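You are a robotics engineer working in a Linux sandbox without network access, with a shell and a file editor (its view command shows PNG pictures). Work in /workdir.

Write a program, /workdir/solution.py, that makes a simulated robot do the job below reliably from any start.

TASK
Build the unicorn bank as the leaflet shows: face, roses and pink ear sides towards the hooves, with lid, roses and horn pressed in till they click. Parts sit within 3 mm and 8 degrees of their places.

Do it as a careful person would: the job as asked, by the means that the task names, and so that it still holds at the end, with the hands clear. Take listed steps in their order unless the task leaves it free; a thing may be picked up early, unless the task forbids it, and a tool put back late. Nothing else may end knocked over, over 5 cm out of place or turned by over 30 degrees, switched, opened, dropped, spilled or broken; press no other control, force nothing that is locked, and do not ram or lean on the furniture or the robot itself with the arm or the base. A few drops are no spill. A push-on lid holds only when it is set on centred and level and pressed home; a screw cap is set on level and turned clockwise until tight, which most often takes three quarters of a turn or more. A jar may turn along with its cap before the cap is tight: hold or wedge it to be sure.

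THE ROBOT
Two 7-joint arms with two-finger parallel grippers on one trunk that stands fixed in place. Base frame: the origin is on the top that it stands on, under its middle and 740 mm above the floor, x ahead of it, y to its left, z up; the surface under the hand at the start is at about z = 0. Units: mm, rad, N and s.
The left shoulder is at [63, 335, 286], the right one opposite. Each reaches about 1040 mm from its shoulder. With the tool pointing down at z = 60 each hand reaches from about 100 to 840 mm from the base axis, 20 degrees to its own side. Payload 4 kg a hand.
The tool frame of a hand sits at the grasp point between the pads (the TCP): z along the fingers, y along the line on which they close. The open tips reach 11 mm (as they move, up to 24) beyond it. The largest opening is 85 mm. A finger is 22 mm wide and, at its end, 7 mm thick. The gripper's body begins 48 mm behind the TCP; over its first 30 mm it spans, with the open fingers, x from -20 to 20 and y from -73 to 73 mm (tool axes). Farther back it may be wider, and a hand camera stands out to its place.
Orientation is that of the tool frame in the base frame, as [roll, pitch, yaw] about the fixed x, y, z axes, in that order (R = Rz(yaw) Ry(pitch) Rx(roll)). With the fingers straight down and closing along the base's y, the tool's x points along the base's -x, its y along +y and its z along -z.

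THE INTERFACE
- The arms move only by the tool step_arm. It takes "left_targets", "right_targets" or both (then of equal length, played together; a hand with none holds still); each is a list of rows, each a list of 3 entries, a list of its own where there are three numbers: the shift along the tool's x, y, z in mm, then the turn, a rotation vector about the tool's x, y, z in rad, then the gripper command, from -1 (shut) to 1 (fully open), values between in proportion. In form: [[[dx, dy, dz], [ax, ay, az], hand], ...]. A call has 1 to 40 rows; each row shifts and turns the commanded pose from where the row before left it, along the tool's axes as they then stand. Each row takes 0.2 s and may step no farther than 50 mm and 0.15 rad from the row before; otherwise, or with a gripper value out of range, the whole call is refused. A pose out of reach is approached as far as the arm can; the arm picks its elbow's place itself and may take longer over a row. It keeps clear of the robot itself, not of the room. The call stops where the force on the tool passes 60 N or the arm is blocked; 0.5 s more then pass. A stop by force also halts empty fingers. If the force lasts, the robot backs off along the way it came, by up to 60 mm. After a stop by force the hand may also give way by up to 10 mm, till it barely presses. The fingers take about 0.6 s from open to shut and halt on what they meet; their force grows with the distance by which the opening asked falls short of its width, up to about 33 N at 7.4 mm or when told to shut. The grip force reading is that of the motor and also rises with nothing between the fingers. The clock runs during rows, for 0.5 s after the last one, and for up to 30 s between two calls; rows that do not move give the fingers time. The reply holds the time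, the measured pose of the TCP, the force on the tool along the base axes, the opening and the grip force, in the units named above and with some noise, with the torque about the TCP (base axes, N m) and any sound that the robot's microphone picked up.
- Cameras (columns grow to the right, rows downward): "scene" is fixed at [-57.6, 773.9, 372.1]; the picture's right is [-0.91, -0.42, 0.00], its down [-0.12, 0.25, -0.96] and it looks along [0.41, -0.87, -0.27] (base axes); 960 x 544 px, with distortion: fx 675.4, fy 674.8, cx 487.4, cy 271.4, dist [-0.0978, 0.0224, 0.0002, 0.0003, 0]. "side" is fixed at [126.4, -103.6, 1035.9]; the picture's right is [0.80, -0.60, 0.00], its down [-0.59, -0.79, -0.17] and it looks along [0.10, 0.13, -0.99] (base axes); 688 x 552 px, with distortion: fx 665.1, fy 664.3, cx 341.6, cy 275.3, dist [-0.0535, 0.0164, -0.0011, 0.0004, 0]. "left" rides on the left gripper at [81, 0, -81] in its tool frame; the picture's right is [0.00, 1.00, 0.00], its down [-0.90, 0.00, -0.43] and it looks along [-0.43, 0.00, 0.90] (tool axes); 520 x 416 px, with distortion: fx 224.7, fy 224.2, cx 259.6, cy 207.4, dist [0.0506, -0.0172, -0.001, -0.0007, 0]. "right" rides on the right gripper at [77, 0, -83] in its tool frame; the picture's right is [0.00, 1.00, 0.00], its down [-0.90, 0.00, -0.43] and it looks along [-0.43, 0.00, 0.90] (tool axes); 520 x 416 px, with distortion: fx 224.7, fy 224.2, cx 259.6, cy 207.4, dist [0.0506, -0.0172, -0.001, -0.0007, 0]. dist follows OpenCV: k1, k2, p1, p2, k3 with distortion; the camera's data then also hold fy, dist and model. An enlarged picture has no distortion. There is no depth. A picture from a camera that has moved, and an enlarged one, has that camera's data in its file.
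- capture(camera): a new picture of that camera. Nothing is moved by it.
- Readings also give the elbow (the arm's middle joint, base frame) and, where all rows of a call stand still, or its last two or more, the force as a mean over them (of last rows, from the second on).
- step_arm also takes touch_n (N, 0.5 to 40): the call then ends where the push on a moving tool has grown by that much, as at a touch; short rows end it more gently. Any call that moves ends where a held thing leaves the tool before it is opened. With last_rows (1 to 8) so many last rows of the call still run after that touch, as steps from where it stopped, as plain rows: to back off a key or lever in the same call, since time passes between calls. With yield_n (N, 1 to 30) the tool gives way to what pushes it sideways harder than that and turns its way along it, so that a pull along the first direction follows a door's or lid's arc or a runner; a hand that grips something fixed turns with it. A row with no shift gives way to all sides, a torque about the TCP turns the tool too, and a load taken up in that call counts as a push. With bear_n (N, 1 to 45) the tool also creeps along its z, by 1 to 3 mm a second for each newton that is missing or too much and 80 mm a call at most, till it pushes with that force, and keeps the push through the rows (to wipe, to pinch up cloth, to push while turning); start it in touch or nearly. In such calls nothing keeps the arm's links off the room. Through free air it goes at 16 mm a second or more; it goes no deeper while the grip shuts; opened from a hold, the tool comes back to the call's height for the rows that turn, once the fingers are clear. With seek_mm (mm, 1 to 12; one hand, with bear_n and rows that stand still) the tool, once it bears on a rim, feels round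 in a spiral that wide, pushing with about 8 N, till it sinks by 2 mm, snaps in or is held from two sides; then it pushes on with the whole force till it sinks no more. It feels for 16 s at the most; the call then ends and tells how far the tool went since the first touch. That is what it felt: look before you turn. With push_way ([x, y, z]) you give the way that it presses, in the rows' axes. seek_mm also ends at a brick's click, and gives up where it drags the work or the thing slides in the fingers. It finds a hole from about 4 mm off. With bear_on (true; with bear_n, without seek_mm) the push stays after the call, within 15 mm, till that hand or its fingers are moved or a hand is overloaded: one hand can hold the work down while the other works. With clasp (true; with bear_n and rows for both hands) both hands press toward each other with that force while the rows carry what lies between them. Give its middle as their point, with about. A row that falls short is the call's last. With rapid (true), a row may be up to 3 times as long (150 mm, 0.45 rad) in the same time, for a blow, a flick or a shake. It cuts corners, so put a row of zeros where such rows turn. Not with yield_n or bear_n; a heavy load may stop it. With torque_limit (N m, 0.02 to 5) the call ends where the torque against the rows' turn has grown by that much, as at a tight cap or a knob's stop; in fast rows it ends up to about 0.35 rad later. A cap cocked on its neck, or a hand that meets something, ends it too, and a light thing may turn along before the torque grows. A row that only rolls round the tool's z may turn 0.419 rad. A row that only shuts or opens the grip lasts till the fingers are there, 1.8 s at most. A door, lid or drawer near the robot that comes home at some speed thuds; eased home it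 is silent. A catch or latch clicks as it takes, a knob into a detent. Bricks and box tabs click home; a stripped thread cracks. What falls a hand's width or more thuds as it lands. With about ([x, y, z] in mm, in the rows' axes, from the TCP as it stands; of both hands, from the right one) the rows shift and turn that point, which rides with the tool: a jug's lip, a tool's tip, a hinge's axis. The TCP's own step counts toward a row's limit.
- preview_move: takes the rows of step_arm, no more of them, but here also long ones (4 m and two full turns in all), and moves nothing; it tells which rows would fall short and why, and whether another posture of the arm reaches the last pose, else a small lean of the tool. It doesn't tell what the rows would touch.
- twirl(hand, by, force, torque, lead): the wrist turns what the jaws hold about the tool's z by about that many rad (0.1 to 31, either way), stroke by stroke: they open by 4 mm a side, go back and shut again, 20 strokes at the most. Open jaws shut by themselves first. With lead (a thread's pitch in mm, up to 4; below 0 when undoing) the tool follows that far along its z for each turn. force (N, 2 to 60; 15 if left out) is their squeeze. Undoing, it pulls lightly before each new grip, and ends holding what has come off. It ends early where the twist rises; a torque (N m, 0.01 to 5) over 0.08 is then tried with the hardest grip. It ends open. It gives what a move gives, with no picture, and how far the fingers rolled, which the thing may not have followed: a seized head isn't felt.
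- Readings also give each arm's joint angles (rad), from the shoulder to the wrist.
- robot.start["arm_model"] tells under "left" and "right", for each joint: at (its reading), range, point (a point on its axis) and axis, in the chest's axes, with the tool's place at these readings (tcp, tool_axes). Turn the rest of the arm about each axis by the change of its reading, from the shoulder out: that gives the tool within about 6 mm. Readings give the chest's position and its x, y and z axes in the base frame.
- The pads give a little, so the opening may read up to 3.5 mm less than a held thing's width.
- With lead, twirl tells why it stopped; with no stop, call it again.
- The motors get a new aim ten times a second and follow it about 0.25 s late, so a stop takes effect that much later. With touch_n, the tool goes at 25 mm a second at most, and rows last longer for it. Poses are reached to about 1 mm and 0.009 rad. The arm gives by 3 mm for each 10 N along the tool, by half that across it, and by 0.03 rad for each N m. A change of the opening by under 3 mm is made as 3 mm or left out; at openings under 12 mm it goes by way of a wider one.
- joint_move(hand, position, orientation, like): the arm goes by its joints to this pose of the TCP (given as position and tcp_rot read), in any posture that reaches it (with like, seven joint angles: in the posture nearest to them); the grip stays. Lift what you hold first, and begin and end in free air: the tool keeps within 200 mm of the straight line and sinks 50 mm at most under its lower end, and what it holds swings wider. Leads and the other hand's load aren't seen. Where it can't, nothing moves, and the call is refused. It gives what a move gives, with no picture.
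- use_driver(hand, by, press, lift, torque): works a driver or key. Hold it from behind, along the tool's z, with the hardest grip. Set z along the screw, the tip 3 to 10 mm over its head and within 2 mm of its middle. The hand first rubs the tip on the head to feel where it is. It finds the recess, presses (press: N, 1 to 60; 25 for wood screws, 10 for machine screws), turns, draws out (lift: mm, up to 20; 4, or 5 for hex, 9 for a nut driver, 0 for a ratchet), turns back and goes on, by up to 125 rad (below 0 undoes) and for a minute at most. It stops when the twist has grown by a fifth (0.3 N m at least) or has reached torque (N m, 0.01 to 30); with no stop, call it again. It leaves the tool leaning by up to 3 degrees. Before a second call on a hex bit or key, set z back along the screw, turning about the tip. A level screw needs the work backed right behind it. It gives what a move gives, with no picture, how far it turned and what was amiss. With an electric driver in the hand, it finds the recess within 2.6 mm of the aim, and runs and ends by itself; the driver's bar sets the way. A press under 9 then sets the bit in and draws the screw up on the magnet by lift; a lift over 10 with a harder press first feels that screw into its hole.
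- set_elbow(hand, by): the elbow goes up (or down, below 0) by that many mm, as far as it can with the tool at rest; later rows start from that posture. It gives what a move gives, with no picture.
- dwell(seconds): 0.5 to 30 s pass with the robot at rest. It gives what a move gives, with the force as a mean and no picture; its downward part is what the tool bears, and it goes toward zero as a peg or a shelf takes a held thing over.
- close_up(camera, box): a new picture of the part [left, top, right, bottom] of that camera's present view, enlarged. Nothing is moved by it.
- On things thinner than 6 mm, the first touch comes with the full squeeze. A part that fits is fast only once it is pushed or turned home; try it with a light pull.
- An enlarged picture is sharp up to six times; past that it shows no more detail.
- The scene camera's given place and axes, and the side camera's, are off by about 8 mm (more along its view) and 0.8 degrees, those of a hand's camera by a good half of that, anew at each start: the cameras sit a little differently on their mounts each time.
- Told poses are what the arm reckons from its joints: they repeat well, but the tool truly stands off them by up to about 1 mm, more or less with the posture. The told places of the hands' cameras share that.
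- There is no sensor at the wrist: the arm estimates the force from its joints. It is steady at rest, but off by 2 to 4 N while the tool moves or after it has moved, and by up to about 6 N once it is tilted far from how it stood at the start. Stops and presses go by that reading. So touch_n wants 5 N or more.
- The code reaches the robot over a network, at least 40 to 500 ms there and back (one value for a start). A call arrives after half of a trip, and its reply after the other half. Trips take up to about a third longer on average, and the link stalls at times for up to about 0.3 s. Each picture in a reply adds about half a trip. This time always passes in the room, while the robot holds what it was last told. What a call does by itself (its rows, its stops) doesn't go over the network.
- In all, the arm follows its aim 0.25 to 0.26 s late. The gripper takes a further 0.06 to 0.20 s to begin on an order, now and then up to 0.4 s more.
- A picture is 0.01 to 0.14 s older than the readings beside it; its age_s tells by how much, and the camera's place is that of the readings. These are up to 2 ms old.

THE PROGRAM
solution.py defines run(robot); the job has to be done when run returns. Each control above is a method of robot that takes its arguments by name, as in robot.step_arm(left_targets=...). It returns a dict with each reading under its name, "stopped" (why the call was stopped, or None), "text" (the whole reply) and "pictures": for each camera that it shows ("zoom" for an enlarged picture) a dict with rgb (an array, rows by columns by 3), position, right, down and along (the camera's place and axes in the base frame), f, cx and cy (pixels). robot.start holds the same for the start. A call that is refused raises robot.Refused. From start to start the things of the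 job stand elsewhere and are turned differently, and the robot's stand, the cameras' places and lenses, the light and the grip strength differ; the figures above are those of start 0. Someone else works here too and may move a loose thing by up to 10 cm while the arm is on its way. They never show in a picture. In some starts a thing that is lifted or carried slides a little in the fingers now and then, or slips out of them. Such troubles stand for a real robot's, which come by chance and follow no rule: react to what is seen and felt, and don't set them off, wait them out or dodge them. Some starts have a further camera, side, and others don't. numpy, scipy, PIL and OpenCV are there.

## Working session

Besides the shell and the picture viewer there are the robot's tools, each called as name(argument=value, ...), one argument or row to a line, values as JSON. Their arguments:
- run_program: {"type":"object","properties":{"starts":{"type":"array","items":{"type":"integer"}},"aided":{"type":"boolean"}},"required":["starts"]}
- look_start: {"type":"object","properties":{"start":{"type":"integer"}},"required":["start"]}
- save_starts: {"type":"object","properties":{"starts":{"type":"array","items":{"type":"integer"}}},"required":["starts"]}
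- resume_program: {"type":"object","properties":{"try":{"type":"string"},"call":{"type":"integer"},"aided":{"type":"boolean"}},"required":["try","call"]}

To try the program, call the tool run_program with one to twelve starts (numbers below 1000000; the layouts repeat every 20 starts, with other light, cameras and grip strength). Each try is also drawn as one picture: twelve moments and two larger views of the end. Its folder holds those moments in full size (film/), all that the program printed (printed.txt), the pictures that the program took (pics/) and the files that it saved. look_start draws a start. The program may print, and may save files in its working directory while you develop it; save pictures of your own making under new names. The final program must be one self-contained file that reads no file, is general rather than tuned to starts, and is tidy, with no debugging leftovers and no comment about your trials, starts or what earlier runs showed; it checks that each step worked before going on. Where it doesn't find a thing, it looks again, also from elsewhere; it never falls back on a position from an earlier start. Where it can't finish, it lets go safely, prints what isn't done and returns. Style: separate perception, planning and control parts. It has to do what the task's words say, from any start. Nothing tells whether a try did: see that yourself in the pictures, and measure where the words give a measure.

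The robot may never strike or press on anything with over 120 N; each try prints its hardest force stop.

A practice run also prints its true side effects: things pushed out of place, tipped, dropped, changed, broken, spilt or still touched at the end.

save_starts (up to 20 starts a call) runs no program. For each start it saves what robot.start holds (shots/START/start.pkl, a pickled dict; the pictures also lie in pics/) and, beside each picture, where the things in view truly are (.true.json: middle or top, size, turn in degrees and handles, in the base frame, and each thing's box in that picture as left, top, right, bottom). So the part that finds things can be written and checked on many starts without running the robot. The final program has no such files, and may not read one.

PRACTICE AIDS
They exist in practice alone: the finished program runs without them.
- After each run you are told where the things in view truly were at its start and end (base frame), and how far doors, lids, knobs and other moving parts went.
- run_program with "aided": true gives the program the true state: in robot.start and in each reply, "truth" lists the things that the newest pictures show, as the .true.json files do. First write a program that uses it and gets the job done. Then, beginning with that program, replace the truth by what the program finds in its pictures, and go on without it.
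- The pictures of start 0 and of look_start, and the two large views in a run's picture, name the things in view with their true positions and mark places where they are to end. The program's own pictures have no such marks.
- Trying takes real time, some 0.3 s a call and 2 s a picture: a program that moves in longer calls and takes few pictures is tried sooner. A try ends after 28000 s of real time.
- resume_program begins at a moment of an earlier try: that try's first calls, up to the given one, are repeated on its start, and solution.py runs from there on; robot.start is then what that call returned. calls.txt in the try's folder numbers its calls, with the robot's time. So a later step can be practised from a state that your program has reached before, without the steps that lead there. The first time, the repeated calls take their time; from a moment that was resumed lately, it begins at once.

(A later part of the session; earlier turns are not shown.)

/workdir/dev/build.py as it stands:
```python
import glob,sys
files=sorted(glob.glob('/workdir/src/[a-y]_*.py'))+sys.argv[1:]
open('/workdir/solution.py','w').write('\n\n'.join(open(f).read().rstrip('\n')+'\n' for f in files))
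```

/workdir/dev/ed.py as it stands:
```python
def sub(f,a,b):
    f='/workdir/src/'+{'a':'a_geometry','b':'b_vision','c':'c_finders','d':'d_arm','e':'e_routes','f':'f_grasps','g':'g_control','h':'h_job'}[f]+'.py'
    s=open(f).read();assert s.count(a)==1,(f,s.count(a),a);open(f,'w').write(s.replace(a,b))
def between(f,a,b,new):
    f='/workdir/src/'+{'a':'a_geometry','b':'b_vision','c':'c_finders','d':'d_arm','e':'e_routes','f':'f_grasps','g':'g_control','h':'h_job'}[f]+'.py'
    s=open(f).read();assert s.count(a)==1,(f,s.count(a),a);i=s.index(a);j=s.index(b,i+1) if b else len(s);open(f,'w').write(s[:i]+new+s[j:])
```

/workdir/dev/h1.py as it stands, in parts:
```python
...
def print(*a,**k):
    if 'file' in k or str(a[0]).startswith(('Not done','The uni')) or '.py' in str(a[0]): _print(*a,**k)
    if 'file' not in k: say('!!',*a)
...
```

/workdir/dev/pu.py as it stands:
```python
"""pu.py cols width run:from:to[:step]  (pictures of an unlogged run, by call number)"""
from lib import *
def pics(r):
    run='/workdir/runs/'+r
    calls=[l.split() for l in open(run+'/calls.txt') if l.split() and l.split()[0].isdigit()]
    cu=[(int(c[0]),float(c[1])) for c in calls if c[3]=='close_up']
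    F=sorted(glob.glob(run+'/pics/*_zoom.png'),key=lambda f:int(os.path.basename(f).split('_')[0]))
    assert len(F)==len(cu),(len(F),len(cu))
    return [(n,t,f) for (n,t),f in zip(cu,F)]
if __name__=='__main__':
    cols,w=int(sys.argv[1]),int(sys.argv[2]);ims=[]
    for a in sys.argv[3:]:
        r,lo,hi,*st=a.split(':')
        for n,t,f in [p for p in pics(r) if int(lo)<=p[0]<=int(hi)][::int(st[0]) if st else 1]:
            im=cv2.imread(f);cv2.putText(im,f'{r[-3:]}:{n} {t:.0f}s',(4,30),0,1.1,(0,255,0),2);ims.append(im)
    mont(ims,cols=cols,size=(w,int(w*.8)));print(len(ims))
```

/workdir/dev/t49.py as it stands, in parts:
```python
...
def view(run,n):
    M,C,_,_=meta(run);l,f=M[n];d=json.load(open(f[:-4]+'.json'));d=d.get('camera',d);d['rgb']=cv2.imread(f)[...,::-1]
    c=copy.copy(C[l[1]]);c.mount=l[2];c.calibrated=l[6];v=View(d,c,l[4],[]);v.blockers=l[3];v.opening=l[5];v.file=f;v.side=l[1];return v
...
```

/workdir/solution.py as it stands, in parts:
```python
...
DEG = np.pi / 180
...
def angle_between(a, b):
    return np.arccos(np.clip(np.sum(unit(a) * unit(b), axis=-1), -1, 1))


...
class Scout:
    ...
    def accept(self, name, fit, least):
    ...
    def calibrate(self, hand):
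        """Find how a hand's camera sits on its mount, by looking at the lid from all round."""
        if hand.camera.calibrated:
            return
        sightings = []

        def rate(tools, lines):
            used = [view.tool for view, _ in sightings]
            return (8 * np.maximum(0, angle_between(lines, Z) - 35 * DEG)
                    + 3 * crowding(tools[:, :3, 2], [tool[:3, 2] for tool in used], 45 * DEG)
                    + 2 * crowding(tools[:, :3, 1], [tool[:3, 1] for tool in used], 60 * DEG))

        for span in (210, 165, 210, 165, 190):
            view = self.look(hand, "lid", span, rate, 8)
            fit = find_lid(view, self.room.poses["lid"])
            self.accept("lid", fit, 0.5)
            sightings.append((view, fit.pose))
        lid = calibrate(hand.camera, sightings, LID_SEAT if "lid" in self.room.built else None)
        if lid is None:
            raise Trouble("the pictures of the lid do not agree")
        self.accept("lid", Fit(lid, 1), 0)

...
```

```bash
cd /workdir; grep -n "def travel" -A32 src/g_control.py; grep -n "def viewpoints" -A32 src/*.py; grep -n "def plan_route\|def route" -A40 src/e_routes.py | head -90
```

```text
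165:    def travel(self, room, tools, costs=0.0, lift=0.0, opening=None, among=()):
166-        """Go to the height above the best of some tool poses, and return that pose.
167-
168-        The fingers may come down among the named things.
169-        """
170-        router, self.hover = self.router(room), None
171-        for _ in range(3):
172-            start = self.posture
173-            for tool, route in routes_to(router, start, tools, costs, opening or self.opening,
174-                                         lift, self.obstacles(room, among)):
175-                try:
176-                    self.trail += [start, *route[:-1]]
177-                    self.follow(route, raised(tool, lift))
178-                    self.hover = self.aim[2, 3]
179-                    return tool
180-                except Refusal:
181-                    if stride(start, self.posture) > 0.05:
182-                        break
183-            else:
184-                break
185-        raise OutOfReach(f"no clear way for the {self.side} hand")
186-
187-    def retrace(self, room):
188-        """Go back to the last posture of its trail that is still in reach."""
189-        router = self.router(room)
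190-        while self.trail:
191-            posture = self.trail.pop()
192-            if stride(self.posture, posture) > 0.1 and router.passable(self.posture, posture):
193-                return self.follow(router.in_legs([self.posture, posture]), None)
194-        raise OutOfReach(f"the {self.side} hand has no way out")
195-
196-    def line_up(self, goal, height, within=0.5):
197-        """Come down to a height above a pose, and take out what the joints leave off."""
src/f_grasps.py:15:def viewpoints(camera, point, span, solids):
src/f_grasps.py-16-    """Tool poses from which the camera has the point that far off, clear of the fingers.
src/f_grasps.py-17-
src/f_grasps.py-18-    With them come the directions from the point to the camera, and costs for blocked sight
src/f_grasps.py-19-    and for low fingers.
src/f_grasps.py-20-    """
src/f_grasps.py-21-    mark = camera.mount[:3, 3] + span * unit(Z - 0.2 * X)
src/f_grasps.py-22-    tools = np.array([frame(rotation, point - rotation @ mark)
src/f_grasps.py-23-                      for rotation in tilted_tools(range(0, 360, 20), range(-45, 46, 15))])
src/f_grasps.py-24-    lines = unit((tools @ camera.mount)[:, :3, 3] - point)
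src/f_grasps.py-25-    sight = as_spheres(point + lines[:, None] * np.arange(22, 130, 8)[:, None])
src/f_grasps.py-26-    blocked = np.clip(1 - gaps(sight, solids).min(1) / 12, 0, 1)
src/f_grasps.py-27-    return tools, lines, 4 * blocked + (np.maximum(0, 110 - tools[:, 2, 3]) / 40) ** 2
src/f_grasps.py-28-
src/f_grasps.py-29-
src/f_grasps.py-30-def crowding(directions, others, least):
src/f_grasps.py-31-    """By how much each direction comes nearer to some others than that angle."""
src/f_grasps.py-32-    return sum(np.maximum(0, least - angle_between(directions, other)) for other in others)
src/f_grasps.py-33-
src/f_grasps.py-34-
src/f_grasps.py-35-def peeks(camera, hover, points, blockers):
src/f_grasps.py-36-    """Poses beside and above a hovering tool, with costs for what they hide of some points."""
src/f_grasps.py-37-    shifts = grid(range(-120, 121, 40), range(-120, 121, 40), (0, 50, 100))
src/f_grasps.py-38-    tools, costs = np.array([shifted(hover, shift) for shift in shifts]), norm(shifts) / 100
src/f_grasps.py-39-    for index, tool in enumerate(tools):
src/f_grasps.py-40-        eye = (tool @ camera.mount)[:3, 3]
src/f_grasps.py-41-        local = apply(inverse(tool @ camera.mount), points)
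src/f_grasps.py-42-        seen = np.all(np.abs(local[:, :2]) < local[:, 2:] * [0.95, 0.75], axis=1)
src/f_grasps.py-43-        for pose, boxes in blockers:
src/f_grasps.py-44-            seen &= ~hidden(eye, points, tool @ pose, boxes)
src/f_grasps.py-45-        steepness = angle_between(eye - points.mean(0), Z)
src/f_grasps.py-46-        costs[index] += 8 * (1 - seen.mean()) + 6 * max(0, steepness - 50 * DEG)
src/f_grasps.py-47-    return tools, costs
101:    def route(self, start, goal):
102-        """The postures after the start, or None."""
103-        if self.passable(start, goal):
104-            return self.in_legs([start, goal])
105-        nodes = [start, goal, *self.detours(start, goal)]
106-        queue, reached = [(0.0, 0.0, [0])], set()
107-        while queue:
108-            _, length, path = heapq.heappop(queue)
109-            if path[-1] in reached or len(path) > 1 and not self.passable(nodes[path[-2]],
110-                                                                          nodes[path[-1]]):
111-                continue
112-            if path[-1] == 1:
113-                return self.in_legs([nodes[index] for index in path])
114-            reached.add(path[-1])
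115-            for index, node in enumerate(nodes):
116-                so_far = length + stride(nodes[path[-1]], node) + 0.3
117-                heapq.heappush(queue, (so_far + stride(node, goal), so_far, path + [index]))
118-        return None
119-
120-    def explore(self, start, goals):
121-        """Grow paths of random steps from both ends till two meet; the route, or None."""
122-        draw, trees = np.random.default_rng(0), ([[start]], [[goal] for goal in goals])
123-        for count in range(1200):
124-            aim = start + draw.random() * (draw.choice(goals) - start) + draw.normal(0, 0.6, 7)
125-            step = draw.uniform(0.15, 0.6)
126-            if self.branch(trees[count % 2], aim, step):
127-                newest = trees[count % 2][-1]
128-                facing = nearest_path(trees[1 - count % 2], newest[-1])
129-                if self.passable(newest[-1], facing[-1]):
130-                    way_out, way_in = (facing, newest) if count % 2 else (newest, facing)
131-                    return self.in_legs(self.shortened(way_out + way_in[::-1]))
132-                self.branch(trees[1 - count % 2], newest[-1], step)
133-        return None
134-
135-    def branch(self, paths, aim, step):
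136-        """Add a path that goes a step nearer to some posture, if the tool still points down."""
137-        path = nearest_path(paths, aim)
138-        posture = path[-1] + (aim - path[-1]) * step / max(stride(path[-1], aim), step)
139-        free = (self.arm.slack(posture) > 0.05 and self.arm.place(posture)[0][2, 2] < -0.3
140-                and self.clearance(posture[None])[0] > 0 and self.passable(path[-1], posture))
141-        if free:
--
163:def routes_to(router, start, tools, costs, opening, lift, near):
164-    """The best of some tool poses, each with a route to the height above it.
165-
166-    From there the arm can come straight down on the pose with its fingers at that opening.
167-    """
168-    arm, solids = router.arm, router.solids
169-    postures, working = posture_costs(arm, tools, solids, lift)
170-    working = working + 0.35 * stride(postures, start)
171-    costs = costs + working.min(1)
172-    fit = np.isfinite(costs)
173-    if fit.any():
174-        costs[fit] += hand_costs(tools[fit], opening, near + column_of(arm), lift)
175-    ends = [(tools[index], arm.exact(postures[index, choice], raised(tools[index], lift)))
176-            for index in costs.argsort()[:6] for choice in working[index].argsort()[:2]
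177-            if np.isfinite(costs[index] + working[index, choice])]
178-    for tool, goal in ends:
179-        if route := router.route(start, goal):
180-            yield tool, route
181-    if route := ends and router.explore(start, [goal for _, goal in ends]):
182-        yield next(tool for tool, goal in ends if goal is route[-1]), route
```

```bash
cd /workdir/dev; cat > e99.py <<'E'
from ed import *
sub('h','''            used = [view.tool for view, _ in sightings]
            return (8 * np.maximum(0, angle_between(lines, Z) - 35 * DEG)
''','''            used, slant = [view.tool for view, _ in sightings], angle_between(lines, Z)
            return (np.where(slant < 48 * DEG, 8 * np.maximum(0, slant - 35 * DEG), np.inf)
''')
sub('h','''            self.accept("lid", fit, 0.5)
            sightings.append((view, fit.pose))
''','''            if fit.support >= 0.5 or len(sightings) < 3:        # three views will do
                self.accept("lid", fit, 0.5)
                sightings.append((view, fit.pose))
''')
E
python3 e99.py; cd ..; python3 dev/build.py; awk 'length>100' solution.py; diff solution.py dev/solution_v054.py; python3 -c "import solution"; cp solution.py dev/solution_v055.py
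```

```text
2516,2517c2516,2517
<             used, slant = [view.tool for view, _ in sightings], angle_between(lines, Z)
<             return (np.where(slant < 48 * DEG, 8 * np.maximum(0, slant - 35 * DEG), np.inf)
---
>             used = [view.tool for view, _ in sightings]
>             return (8 * np.maximum(0, angle_between(lines, Z) - 35 * DEG)
2524,2526c2524,2525
<             if fit.support >= 0.5 or len(sightings) < 3:        # three views will do
<                 self.accept("lid", fit, 0.5)
<                 sightings.append((view, fit.pose))
---
>             self.accept("lid", fit, 0.5)
>             sightings.append((view, fit.pose))
```

run_program(
  starts=[163,184,185,186,187,188,189,190,191,192,193,194],
)

```text
start 163: the program ran to its end; ended at 2090 s after 955 calls; force stops 0; side effects: none; picture: runs/056_start163/film.png
truly, at the start (base frame, mm): bank cup middle [334.0, 164.0, 45.0], turned -103.0 degrees; face sleeve middle [409.0, 302.0, 49.0], turned 168.0 degrees; foam ear middle [367.0, 5.0, 35.0], turned -92.0 degrees; foam ear middle [365.0, -50.0, 35.0], turned -92.0 degrees; maned bank lid middle [413.0, 462.0, 28.0], turned 43.0 degrees; peg rose middle [229.0, -69.0, 19.0], turned 6.0 degrees; peg rose middle [449.0, 200.0, 10.0], turned 58.0 degrees; peg rose middle [260.0, -130.0, 19.0], turned 68.0 degrees; peg horn middle [421.0, -53.0, 17.0], turned -87.0 degrees; bank second parts board middle [325.0, -48.0, 11.0], turned -92.0 degrees; bank first parts board middle [330.0, 390.0, 5.0], turned -95.0 degrees; leaflet middle [618.0, 178.0, 133.0], turned -89.0 degrees
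truly, at the end (base frame, mm): bank cup middle [338.0, 164.0, 45.0], turned -104.0 degrees; face sleeve middle [347.0, 162.0, 47.0], turned -104.0 degrees; foam ear middle [362.0, 187.0, 108.0], turned -103.0 degrees; foam ear middle [348.0, 131.0, 108.0], turned -104.0 degrees; maned bank lid middle [346.0, 161.0, 99.0], turned -104.0 degrees; peg rose middle [331.0, 192.0, 96.0], turned -19.0 degrees; peg rose middle [313.0, 170.0, 96.0], turned 177.0 degrees; peg rose middle [318.0, 142.0, 96.0], turned -145.0 degrees; peg horn middle [343.0, 162.0, 117.0], turned 70.0 degrees; bank first parts board middle [329.0, 389.0, 5.0], turned -96.0 degrees
lid: the left arm stopped on its way: stopped (left hand): the held thing left the tool; the commanded pose is now the measured one
lid: the lid has not been seen
pink rose: the pink rose has moved
pink rose: the pink rose is not where it was seen
blue rose: it does not go in
blue rose: it does not go in
blue rose: it has left the fingers
left ear: it does not go in
left ear: the right hand has no grasp for it
left ear: it is left to the right hand
left ear: the right arm stopped on its way: stopped (right hand): the held thing left the tool; the commanded pose is now the measured one
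left ear: the left ear has not been seen
left ear: it is left to the right hand
horn: it is left to the right hand
horn: the right arm stopped on its way: stopped (right hand): the held thing left the tool; the commanded pose is now the measured one
horn: the horn has not been seen
horn: it has left the fingers
The unicorn bank is built.

start 184: the program ran to its end; ended at 943 s after 470 calls; force stops 0; side effects: none; picture: runs/056_start184/film.png
truly, at the start (base frame, mm): bank cup middle [290.0, 7.0, 45.0], turned -81.0 degrees; face sleeve middle [377.0, 382.0, 47.0], turned 118.0 degrees; foam ear middle [332.0, -163.0, 35.0], turned -93.0 degrees; foam ear middle [329.0, -218.0, 35.0], turned -93.0 degrees; maned bank lid middle [259.0, 157.0, 28.0], turned 71.0 degrees; peg rose middle [451.0, -172.0, 10.0], turned 94.0 degrees; peg rose middle [402.0, 138.0, 14.0], turned -1.0 degrees; peg rose middle [408.0, -135.0, 10.0], turned 169.0 degrees; peg horn middle [255.0, -329.0, 12.0], turned -45.0 degrees; leaflet middle [599.0, -34.0, 133.0], turned -96.0 degrees; bank first parts board middle [328.0, 240.0, 5.0], turned -67.0 degrees; bank second parts board middle [289.0, -216.0, 11.0], turned -93.0 degrees
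truly, at the end (base frame, mm): bank cup middle [290.0, 7.0, 45.0], turned -81.0 degrees; face sleeve middle [298.0, 7.0, 47.0], turned -80.0 degrees; foam ear middle [303.0, 38.0, 108.0], turned -80.0 degrees; foam ear middle [312.0, -19.0, 108.0], turned -81.0 degrees; maned bank lid middle [298.0, 8.0, 99.0], turned -81.0 degrees; peg rose middle [272.0, 29.0, 96.0], turned -27.0 degrees; peg rose middle [265.0, 2.0, 96.0], turned 119.0 degrees; peg rose middle [280.0, -21.0, 96.0], turned -144.0 degrees; peg horn middle [294.0, 7.0, 117.0], turned -160.0 degrees
sleeve: the fingers met something beside it
sleeve: the sleeve is not where it was seen
sleeve: the left arm stopped on its way: stopped (left hand): the held thing left the tool; the commanded pose is now the measured one
sleeve: the sleeve has not been seen
blue rose: it is left to the left hand
The unicorn bank is built.

start 185: the program ran to its end; ended at 990 s after 425 calls; force stops 0; side effects: none; picture: runs/056_start185/film.png
truly, at the start (base frame, mm): bank cup middle [263.0, -57.0, 45.0], turned -83.0 degrees; face sleeve middle [284.0, 222.0, 52.0], turned -93.0 degrees; foam ear middle [302.0, -203.0, 35.0], turned -95.0 degrees; foam ear middle [297.0, -258.0, 35.0], turned -95.0 degrees; maned bank lid middle [124.0, 121.0, 26.0], turned -134.0 degrees; peg rose middle [397.0, -288.0, 10.0], turned -173.0 degrees; peg rose middle [363.0, -107.0, 10.0], turned 162.0 degrees; peg rose middle [373.0, -223.0, 11.0], turned -92.0 degrees; peg horn middle [131.0, -96.0, 8.0], turned 78.0 degrees; leaflet middle [512.0, -29.0, 133.0], turned -89.0 degrees; bank second parts board middle [257.0, -254.0, 11.0], turned -95.0 degrees; bank first parts board middle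 [238.0, 182.0, 5.0], turned -93.0 degrees
truly, at the end (base frame, mm): bank cup middle [263.0, -59.0, 45.0], turned -84.0 degrees; face sleeve middle [271.0, -59.0, 47.0], turned -82.0 degrees; foam ear middle [277.0, -29.0, 108.0], turned -84.0 degrees; foam ear middle [283.0, -86.0, 108.0], turned -84.0 degrees; maned bank lid middle [271.0, -58.0, 99.0], turned -84.0 degrees; peg rose middle [246.0, -35.0, 96.0], turned 124.0 degrees; peg rose middle [237.0, -62.0, 96.0], turned 29.0 degrees; peg rose middle [252.0, -86.0, 96.0], turned -147.0 degrees; peg horn middle [267.0, -59.0, 117.0], turned 135.0 degrees; bank second parts board middle [257.0, -254.0, 11.0], turned -95.0 degrees
The unicorn bank is built.

start 186: the program ran to its end; ended at 1186 s after 531 calls; force stops 0; side effects: none; picture: runs/056_start186/film.png
truly, at the start (base frame, mm): bank cup middle [248.0, 20.0, 45.0], turned -93.0 degrees; face sleeve middle [351.0, 333.0, 48.0], turned 177.0 degrees; foam ear middle [275.0, -122.0, 35.0], turned -87.0 degrees; foam ear middle [278.0, -177.0, 35.0], turned -87.0 degrees; maned bank lid middle [207.0, 251.0, 28.0], turned 6.0 degrees; peg rose middle [220.0, 131.0, 19.0], turned -7.0 degrees; peg rose middle [144.0, -67.0, 10.0], turned 7.0 degrees; peg rose middle [142.0, -116.0, 19.0], turned -177.0 degrees; peg horn middle [404.0, -93.0, 8.0], turned -116.0 degrees; leaflet middle [542.0, -25.0, 133.0], turned -88.0 degrees; bank second parts board middle [238.0, -179.0, 11.0], turned -87.0 degrees; bank first parts board middle [287.0, 206.0, 5.0], turned -95.0 degrees
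truly, at the end (base frame, mm): bank cup middle [249.0, 20.0, 45.0], turned -94.0 degrees; face sleeve middle [257.0, 19.0, 47.0], turned -93.0 degrees; foam ear middle [268.0, 48.0, 108.0], turned -94.0 degrees; foam ear middle [264.0, -10.0, 108.0], turned -94.0 degrees; maned bank lid middle [258.0, 19.0, 99.0], turned -94.0 degrees; peg rose middle [237.0, 46.0, 96.0], turned -47.0 degrees; peg rose middle [224.0, 21.0, 96.0], turned -53.0 degrees; peg rose middle [233.0, -5.0, 96.0], turned -110.0 degrees; peg horn middle [254.0, 20.0, 117.0], turned 138.0 degrees
sleeve: the sleeve does not show in the fingers
sleeve: the sleeve does not show in the fingers
pink rose: the right arm stopped on its way: stopped (right hand): the held thing left the tool; the commanded pose is now the measured one
pink rose: the pink rose has not been seen
The unicorn bank is built.

start 187: the program ran to its end; ended at 1296 s after 519 calls; force stops 0; side effects: none; picture: runs/056_start187/film.png
truly, at the start (base frame, mm): bank cup middle [325.0, -50.0, 45.0], turned -90.0 degrees; face sleeve middle [265.0, 261.0, 52.0], turned -86.0 degrees; foam ear middle [334.0, -170.0, 35.0], turned -84.0 degrees; foam ear middle [339.0, -224.0, 35.0], turned -84.0 degrees; maned bank lid middle [148.0, 97.0, 19.0], turned -168.0 degrees; peg rose middle [388.0, 162.0, 19.0], turned 31.0 degrees; peg rose middle [425.0, 6.0, 10.0], turned -123.0 degrees; peg rose middle [392.0, -315.0, 19.0], turned 108.0 degrees; peg horn middle [239.0, -352.0, 12.0], turned -46.0 degrees; bank second parts board middle [300.0, -228.0, 11.0], turned -84.0 degrees; leaflet middle [588.0, -61.0, 133.0], turned -97.0 degrees; bank first parts board middle [307.0, 175.0, 5.0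], turned -77.0 degrees
truly, at the end (base frame, mm): bank cup middle [323.0, -53.0, 45.0], turned -91.0 degrees; face sleeve middle [331.0, -52.0, 47.0], turned -90.0 degrees; foam ear middle [340.0, -24.0, 108.0], turned -90.0 degrees; foam ear middle [340.0, -82.0, 108.0], turned -90.0 degrees; maned bank lid middle [331.0, -53.0, 99.0], turned -90.0 degrees; peg rose middle [308.0, -28.0, 96.0], turned 100.0 degrees; peg rose middle [297.0, -53.0, 96.0], turned -49.0 degrees; peg rose middle [308.0, -79.0, 96.0], turned -163.0 degrees; peg horn middle [327.0, -53.0, 117.0], turned -175.0 degrees; bank second parts board middle [300.0, -228.0, 11.0], turned -84.0 degrees
blue rose: the left arm stopped on its way: stopped (left hand): the held thing left the tool; the commanded pose is now the measured one
blue rose: the blue rose has not been seen
horn: the right hand met something on its way down
horn: the horn has not been seen
The unicorn bank is built.

start 188: the program ran to its end; ended at 825 s after 408 calls; force stops 0; side effects: none; picture: runs/056_start188/film.png
truly, at the start (base frame, mm): bank cup middle [311.0, 158.0, 45.0], turned -112.0 degrees; face sleeve middle [326.0, 525.0, 48.0], turned 157.0 degrees; foam ear middle [365.0, 0.0, 35.0], turned -90.0 degrees; foam ear middle [365.0, -55.0, 35.0], turned -90.0 degrees; maned bank lid middle [235.0, 337.0, 28.0], turned -118.0 degrees; peg rose middle [451.0, -37.0, 10.0], turned 65.0 degrees; peg rose middle [195.0, 53.0, 10.0], turned -178.0 degrees; peg rose middle [455.0, 52.0, 10.0], turned -121.0 degrees; peg horn middle [500.0, -63.0, 8.0], turned -94.0 degrees; leaflet middle [608.0, 177.0, 133.0], turned -89.0 degrees; bank second parts board middle [325.0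, -55.0, 11.0], turned -90.0 degrees; bank first parts board middle [313.0, 392.0, 5.0], turned -65.0 degrees
truly, at the end (base frame, mm): bank cup middle [308.0, 161.0, 45.0], turned -111.0 degrees; face sleeve middle [316.0, 157.0, 47.0], turned -111.0 degrees; foam ear middle [334.0, 181.0, 108.0], turned -112.0 degrees; foam ear middle [313.0, 127.0, 108.0], turned -112.0 degrees; maned bank lid middle [315.0, 157.0, 99.0], turned -112.0 degrees; peg rose middle [304.0, 189.0, 96.0], turned 132.0 degrees; peg rose middle [284.0, 170.0, 96.0], turned 136.0 degrees; peg rose middle [285.0, 142.0, 96.0], turned 133.0 degrees; peg horn middle [311.0, 159.0, 117.0], turned 81.0 degrees; bank first parts board middle [313.0, 392.0, 5.0], turned -65.0 degrees
The unicorn bank is built.

start 189: the program ran to its end; ended at 1327 s after 561 calls; force stops 0; side effects: none; picture: runs/056_start189/film.png
truly, at the start (base frame, mm): bank cup middle [356.0, 20.0, 45.0], turned -91.0 degrees; face sleeve middle [444.0, 365.0, 48.0], turned -46.0 degrees; foam ear middle [338.0, -111.0, 35.0], turned -86.0 degrees; foam ear middle [343.0, -166.0, 35.0], turned -86.0 degrees; maned bank lid middle [372.0, 200.0, 28.0], turned -56.0 degrees; peg rose middle [460.0, -136.0, 10.0], turned -85.0 degrees; peg rose middle [187.0, -152.0, 10.0], turned 16.0 degrees; peg rose middle [197.0, -271.0, 10.0], turned -7.0 degrees; peg horn middle [155.0, -79.0, 8.0], turned -153.0 degrees; leaflet middle [614.0, 21.0, 133.0], turned -93.0 degrees; bank first parts board middle [322.0, 277.0, 5.0], turned -117.0 degrees; bank second parts board middle [303.0, -169.0, 11.0], turned -86.0 degrees
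truly, at the end (base frame, mm): bank cup middle [352.0, 19.0, 45.0], turned -90.0 degrees; face sleeve middle [360.0, 19.0, 47.0], turned -91.0 degrees; foam ear middle [369.0, 48.0, 108.0], turned -90.0 degrees; foam ear middle [369.0, -10.0, 108.0], turned -90.0 degrees; maned bank lid middle [360.0, 19.0, 99.0], turned -90.0 degrees; peg rose middle [337.0, 45.0, 96.0], turned 39.0 degrees; peg rose middle [326.0, 19.0, 96.0], turned 51.0 degrees; peg rose middle [337.0, -6.0, 96.0], turned -131.0 degrees; peg horn middle [356.0, 19.0, 117.0], turned 160.0 degrees
sleeve: the sleeve does not show in the fingers
sleeve: the sleeve does not show in the fingers
sleeve: the sleeve does not show in the fingers
sleeve: the left arm stopped on its way: stopped (left hand): the held thing left the tool; the commanded pose is now the measured one
sleeve: the sleeve has not been seen
sleeve: the sleeve does not show in the fingers
horn: it is left to the left hand
horn: no clear way for the left hand
The unicorn bank is built.

start 190: the program ran to its end; ended at 893 s after 413 calls; force stops 0; side effects: none; picture: runs/056_start190/film.png
truly, at the start (base frame, mm): bank cup middle [259.0, 127.0, 45.0], turned -84.0 degrees; face sleeve middle [368.0, 338.0, 52.0], turned -174.0 degrees; foam ear middle [315.0, 0.0, 35.0], turned -90.0 degrees; foam ear middle [315.0, -55.0, 35.0], turned -90.0 degrees; maned bank lid middle [214.0, 355.0, 28.0], turned 136.0 degrees; peg rose middle [189.0, -87.0, 19.0], turned -59.0 degrees; peg rose middle [237.0, 237.0, 11.0], turned 178.0 degrees; peg rose middle [139.0, -102.0, 10.0], turned -115.0 degrees; peg horn middle [381.0, 63.0, 8.0], turned -35.0 degrees; leaflet middle [560.0, 146.0, 133.0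], turned -94.0 degrees; bank second parts board middle [275.0, -55.0, 11.0], turned -90.0 degrees; bank first parts board middle [303.0, 341.0, 5.0], turned -96.0 degrees
truly, at the end (base frame, mm): bank cup middle [258.0, 129.0, 45.0], turned -83.0 degrees; face sleeve middle [265.0, 130.0, 47.0], turned -84.0 degrees; foam ear middle [272.0, 160.0, 108.0], turned -84.0 degrees; foam ear middle [278.0, 102.0, 108.0], turned -84.0 degrees; maned bank lid middle [266.0, 130.0, 99.0], turned -84.0 degrees; peg rose middle [241.0, 153.0, 96.0], turned 161.0 degrees; peg rose middle [232.0, 126.0, 96.0], turned -114.0 degrees; peg rose middle [246.0, 102.0, 96.0], turned 165.0 degrees; peg horn middle [262.0, 129.0, 117.0], turned -148.0 degrees
lid: it is left to the right hand
blue rose: it is left to the left hand
yellow rose: it is left to the left hand
The unicorn bank is built.

start 191: the program ran to its end; ended at 1077 s after 482 calls; force stops 0; side effects: none; picture: runs/056_start191/film.png
truly, at the start (base frame, mm): bank cup middle [342.0, 30.0, 45.0], turned -90.0 degrees; face sleeve middle [383.0, 372.0, 47.0], turned 84.0 degrees; foam ear middle [365.0, -100.0, 35.0], turned -90.0 degrees; foam ear middle [365.0, -155.0, 35.0], turned -90.0 degrees; maned bank lid middle [223.0, 214.0, 28.0], turned -92.0 degrees; peg rose middle [184.0, -217.0, 10.0], turned 127.0 degrees; peg rose middle [204.0, -159.0, 14.0], turned -105.0 degrees; peg rose middle [443.0, -164.0, 14.0], turned 88.0 degrees; peg horn middle [406.0, -248.0, 17.0], turned -115.0 degrees; leaflet middle [576.0, 36.0, 133.0], turned -98.0 degrees; bank second parts board middle [325.0, -155.0, 11.0], turned -90.0 degrees; bank first parts board middle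 [292.0, 250.0, 5.0], turned -82.0 degrees
truly, at the end (base frame, mm): bank cup middle [340.0, 24.0, 45.0], turned -89.0 degrees; face sleeve middle [348.0, 24.0, 47.0], turned -89.0 degrees; foam ear middle [357.0, 53.0, 108.0], turned -90.0 degrees; foam ear middle [357.0, -5.0, 108.0], turned -89.0 degrees; maned bank lid middle [349.0, 24.0, 99.0], turned -90.0 degrees; peg rose middle [326.0, 49.0, 96.0], turned 5.0 degrees; peg rose middle [315.0, 24.0, 96.0], turned -111.0 degrees; peg rose middle [326.0, -2.0, 96.0], turned 51.0 degrees; peg horn middle [345.0, 24.0, 117.0], turned 179.0 degrees
The unicorn bank is built.

start 192: the program ran to its end; ended at 2049 s after 992 calls; force stops 0; side effects: none; picture: runs/056_start192/film.png
truly, at the start (base frame, mm): bank cup middle [290.0, -28.0, 45.0], turned -91.0 degrees; face sleeve middle [355.0, 300.0, 48.0], turned 47.0 degrees; foam ear middle [365.0, -200.0, 35.0], turned -90.0 degrees; foam ear middle [365.0, -255.0, 35.0], turned -90.0 degrees; maned bank lid middle [190.0, 173.0, 28.0], turned 146.0 degrees; peg rose middle [454.0, -346.0, 10.0], turned -177.0 degrees; peg rose middle [184.0, -165.0, 10.0], turned -28.0 degrees; peg rose middle [228.0, -283.0, 19.0], turned 18.0 degrees; peg horn middle [351.0, -132.0, 8.0], turned 13.0 degrees; bank second parts board middle [325.0, -255.0, 11.0], turned -90.0 degrees; leaflet middle [554.0, -51.0, 133.0], turned -91.0 degrees; bank first parts board middle [285.0, 178.0, 5.0], turned -89.0 degrees
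truly, at the end (base frame, mm): bank cup middle [290.0, -27.0, 45.0], turned -91.0 degrees; face sleeve middle [298.0, -27.0, 47.0], turned -91.0 degrees; foam ear middle [308.0, 2.0, 108.0], turned -91.0 degrees; foam ear middle [307.0, -56.0, 108.0], turned -90.0 degrees; maned bank lid middle [298.0, -27.0, 99.0], turned -91.0 degrees; peg rose middle [276.0, -1.0, 96.0], turned -1.0 degrees; peg rose middle [264.0, -27.0, 96.0], turned -33.0 degrees; peg rose middle [257.0, -176.0, 25.0], turned 175.0 degrees; peg horn middle [294.0, -27.0, 117.0], turned 162.0 degrees; bank second parts board middle [325.0, -255.0, 11.0], turned -90.0 degrees
sleeve: the sleeve has moved
sleeve: the sleeve is not where it was seen
sleeve: no clear way for the left hand
sleeve: no clear way for the left hand
lid: the left arm stopped on its way: stopped (left hand): the held thing left the tool; the commanded pose is now the measured one
lid: the lid has not been seen
pink rose: it is left to the left hand
yellow rose: the right arm stopped on its way: stopped (right hand): the held thing left the tool; the commanded pose is now the measured one
yellow rose: the yellow rose has not been seen
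yellow rose: the yellow rose is not where it was seen
yellow rose: the yellow rose is not where it was seen
yellow rose: the yellow rose is not where it was seen
yellow rose: the yellow rose is not where it was seen
yellow rose: the yellow rose is not where it was seen
yellow rose: the yellow rose is not where it was seen
yellow rose: the yellow rose is not where it was seen
yellow rose: the yellow rose is not where it was seen
yellow rose: the yellow rose is not where it was seen
yellow rose: the yellow rose is not where it was seen
yellow rose: the yellow rose is not where it was seen
yellow rose: the yellow rose is not where it was seen
left ear: the lid is not where it was seen
yellow rose: the yellow rose is not where it was seen
yellow rose: the yellow rose is not where it was seen
yellow rose: the yellow rose is not where it was seen
yellow rose: the yellow rose is not where it was seen
yellow rose: the yellow rose is not where it was seen
yellow rose: the yellow rose is not where it was seen
yellow rose: the yellow rose is not where it was seen
yellow rose: the yellow rose is not where it was seen
yellow rose: the yellow rose is not where it was seen
yellow rose: the yellow rose is not where it was seen
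yellow rose: the yellow rose is not where it was seen
yellow rose: the yellow rose is not where it was seen
yellow rose: the yellow rose is not where it was seen
yellow rose: the yellow rose is not where it was seen
Not done: yellow rose.

start 193: the program ran to its end; ended at 1311 s after 541 calls; force stops 0; side effects: none; picture: runs/056_start193/film.png
truly, at the start (base frame, mm): bank cup middle [303.0, 104.0, 45.0], turned -70.0 degrees; face sleeve middle [314.0, 435.0, 48.0], turned -110.0 degrees; foam ear middle [365.0, -50.0, 35.0], turned -90.0 degrees; foam ear middle [365.0, -105.0, 35.0], turned -90.0 degrees; maned bank lid middle [321.0, 256.0, 28.0], turned -166.0 degrees; peg rose middle [196.0, 231.0, 11.0], turned -80.0 degrees; peg rose middle [215.0, -146.0, 11.0], turned -85.0 degrees; peg rose middle [188.0, -105.0, 10.0], turned 101.0 degrees; peg horn middle [460.0, -117.0, 8.0], turned -48.0 degrees; bank second parts board middle [325.0, -105.0, 11.0], turned -90.0 degrees; leaflet middle [601.0, 81.0, 133.0], turned -89.0 degrees; bank first parts board middle [302.0, 304.0, 5.0], turned -90.0 degrees
truly, at the end (base frame, mm): bank cup middle [304.0, 105.0, 45.0], turned -71.0 degrees; face sleeve middle [312.0, 108.0, 47.0], turned -72.0 degrees; foam ear middle [311.0, 137.0, 108.0], turned -71.0 degrees; foam ear middle [330.0, 83.0, 108.0], turned -71.0 degrees; maned bank lid middle [312.0, 107.0, 99.0], turned -71.0 degrees; peg rose middle [283.0, 124.0, 96.0], turned -166.0 degrees; peg rose middle [280.0, 96.0, 96.0], turned 130.0 degrees; peg rose middle [299.0, 76.0, 96.0], turned -131.0 degrees; peg horn middle [308.0, 106.0, 117.0], turned -143.0 degrees
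pink rose: it is left to the left hand
blue rose: it is left to the right hand
horn: it has left the fingers
horn: the right arm stopped on its way: stopped (right hand): the held thing left the tool; the commanded pose is now the measured one
horn: the horn has not been seen
horn: it is left to the left hand
horn: the left arm stopped on its way: stopped (left hand): the held thing left the tool; the commanded pose is now the measured one
horn: the horn has not been seen
horn: the left arm stopped on its way: stopped (left hand): the held thing left the tool; the commanded pose is now the measured one
horn: the horn has not been seen
The unicorn bank is built.

start 194: the program ran to its end; ended at 1034 s after 423 calls; force stops 0; side effects: none; picture: runs/056_start194/film.png
truly, at the start (base frame, mm): bank cup middle [362.0, -35.0, 45.0], turned -91.0 degrees; face sleeve middle [408.0, 172.0, 52.0], turned -4.0 degrees; foam ear middle [339.0, -187.0, 35.0], turned -88.0 degrees; foam ear middle [341.0, -242.0, 35.0], turned -88.0 degrees; maned bank lid middle [219.0, 177.0, 28.0], turned -127.0 degrees; peg rose middle [382.0, -390.0, 10.0], turned -89.0 degrees; peg rose middle [240.0, -156.0, 19.0], turned 73.0 degrees; peg rose middle [321.0, -329.0, 19.0], turned 8.0 degrees; peg horn middle [291.0, -155.0, 17.0], turned 59.0 degrees; bank second parts board middle [301.0, -243.0, 11.0], turned -88.0 degrees; bank first parts board middle [319.0, 171.0, 5.0], turned -86.0 degrees; leaflet middle [617.0, -11.0, 133.0], turned -91.0 degrees
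truly, at the end (base frame, mm): bank cup middle [363.0, -38.0, 45.0], turned -91.0 degrees; face sleeve middle [371.0, -38.0, 47.0], turned -92.0 degrees; foam ear middle [381.0, -10.0, 108.0], turned -91.0 degrees; foam ear middle [380.0, -67.0, 108.0], turned -90.0 degrees; maned bank lid middle [372.0, -38.0, 99.0], turned -91.0 degrees; peg rose middle [349.0, -13.0, 96.0], turned 45.0 degrees; peg rose middle [338.0, -38.0, 96.0], turned 114.0 degrees; peg rose middle [349.0, -64.0, 96.0], turned -144.0 degrees; peg horn middle [368.0, -38.0, 117.0], turned 138.0 degrees; bank second parts board middle [301.0, -244.0, 11.0], turned -88.0 degrees
The unicorn bank is built.
```

```bash
cd /workdir; python3 - <<'E'
from PIL import Image
import glob
ims=[]
for s in [163,184,185,186,187,188,189,190,191,192,193,194]:
    im=Image.open(f'runs/056_start{s}/film.png'); 
    ims.append(im)
print(ims[0].size)
print(sorted(glob.glob('runs/056_start192/film/*')))
E
grep -n "close_up\|capture" runs/056_start192/calls.txt | sed -n 60,130p | cut -c1-140
```

```text
(1280, 1000)
['runs/056_start192/film/00_0s.png', 'runs/056_start192/film/01_60s.png', 'runs/056_start192/film/02_123s.png', 'runs/056_start192/film/03_200s.png', 'runs/056_start192/film/04_333s.png', 'runs/056_start192/film/05_512s.png', 'runs/056_start192/film/06_708s.png', 'runs/056_start192/film/07_917s.png', 'runs/056_start192/film/08_1132s.png', 'runs/056_start192/film/09_1393s.png', 'runs/056_start192/film/10_1721s.png', 'runs/056_start192/film/11_2049s.png']
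211:211 422.1 s close_up
215:215 429.5 s close_up
216:216 429.6 s close_up
218:218 432.1 s close_up
219:219 432.3 s close_up
223:223 442.6 s close_up
225:225 452.2 s close_up
231:231 466.0 s close_up
233:233 475.1 s close_up
236:236 483.8 s close_up
246:246 496.1 s close_up
250:250 505.3 s close_up
252:252 506.3 s close_up
264:264 528.4 s close_up
276:276 556.2 s close_up
278:278 565.5 s close_up
282:282 577.4 s close_up
290:290 588.1 s close_up
294:294 599.7 s close_up
296:296 600.9 s close_up
307:307 618.6 s close_up
316:316 635.6 s close_up
318:318 644.7 s close_up
324:324 661.6 s close_up
332:332 671.7 s close_up
341:341 696.9 s close_up
342:342 697.1 s close_up
346:346 704.5 s close_up
347:347 704.7 s close_up
349:349 707.9 s close_up
350:350 708.1 s close_up
354:354 718.2 s close_up
356:356 720.3 s close_up
358:358 730.0 s close_up
361:361 740.3 s close_up
362:362 740.5 s close_up
366:366 748.0 s close_up
367:367 748.1 s close_up
369:369 750.5 s close_up
370:370 750.7 s close_up
374:374 760.8 s close_up
376:376 762.6 s close_up
378:378 772.4 s close_up
381:381 782.7 s close_up
382:382 782.9 s close_up
386:386 790.6 s close_up
387:387 790.8 s close_up
389:389 793.2 s close_up
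390:390 793.3 s close_up
394:394 802.7 s close_up
396:396 804.6 s close_up
398:398 814.4 s close_up
401:401 824.4 s close_up
402:402 824.6 s close_up
406:406 833.0 s close_up
407:407 833.2 s close_up
409:409 836.5 s close_up
410:410 836.6 s close_up
414:414 846.2 s close_up
416:416 848.1 s close_up
418:418 858.0 s close_up
421:421 868.3 s close_up
422:422 868.5 s close_up
426:426 876.0 s close_up
427:427 876.2 s close_up
429:429 879.5 s close_up
430:430 879.7 s close_up
434:434 889.4 s close_up
436:436 891.4 s close_up
438:438 901.2 s close_up
441:441 911.4 s close_up
```

View /workdir/runs/056_start192/film.png

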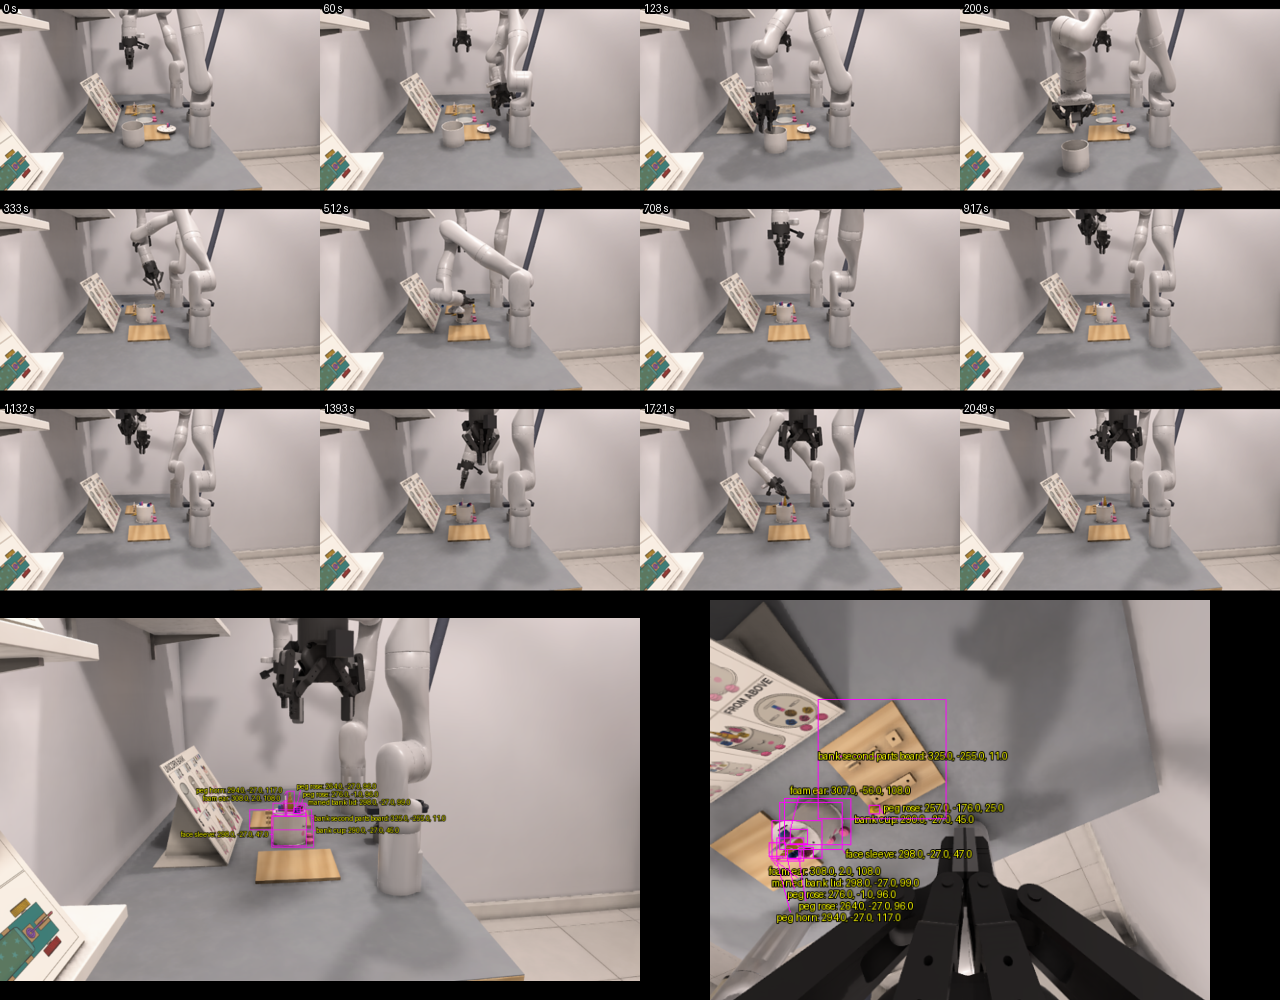

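```bash
cd /workdir/dev; python3 pu.py 4 300 056_start192:346:380 >/dev/null; cp v.png v192.png; cd ..; python3 - <<'E'
from PIL import Image, ImageDraw
import glob,re
S=[163,184,185,186,187,188,189,190,191,193,194]
out=Image.new('RGB',(4*380,3*380))
for i,s in enumerate(S):
    fs=sorted(glob.glob(f'runs/056_start{s}/pics/*.png'),key=lambda f:int(re.match(r'\d+',f.split('/')[-1]).group()))
    im=Image.open(fs[-1]).convert('RGB'); im.thumbnail((380,380))
    ImageDraw.Draw(im).text((4,4),str(s),fill=(255,0,0))
    out.paste(im,((i%4)*380,(i//4)*380))
out.save('dev/ends056.png')
E
cmp solution.py dev/solution_v055.py && echo same; grep -n "open(\|imwrite\|pickle\|truth\|TODO" solution.py; grep -n "^import\|^from" solution.py
```

```text
same
7:import contextlib
8:import copy
9:import heapq
10:import itertools
11:from collections import namedtuple
13:import cv2
14:import numpy as np
15:from numpy.linalg import inv as inverse
16:from scipy.linalg import block_diag
17:from scipy.optimize import least_squares
18:from scipy.spatial.transform import Rotation
```

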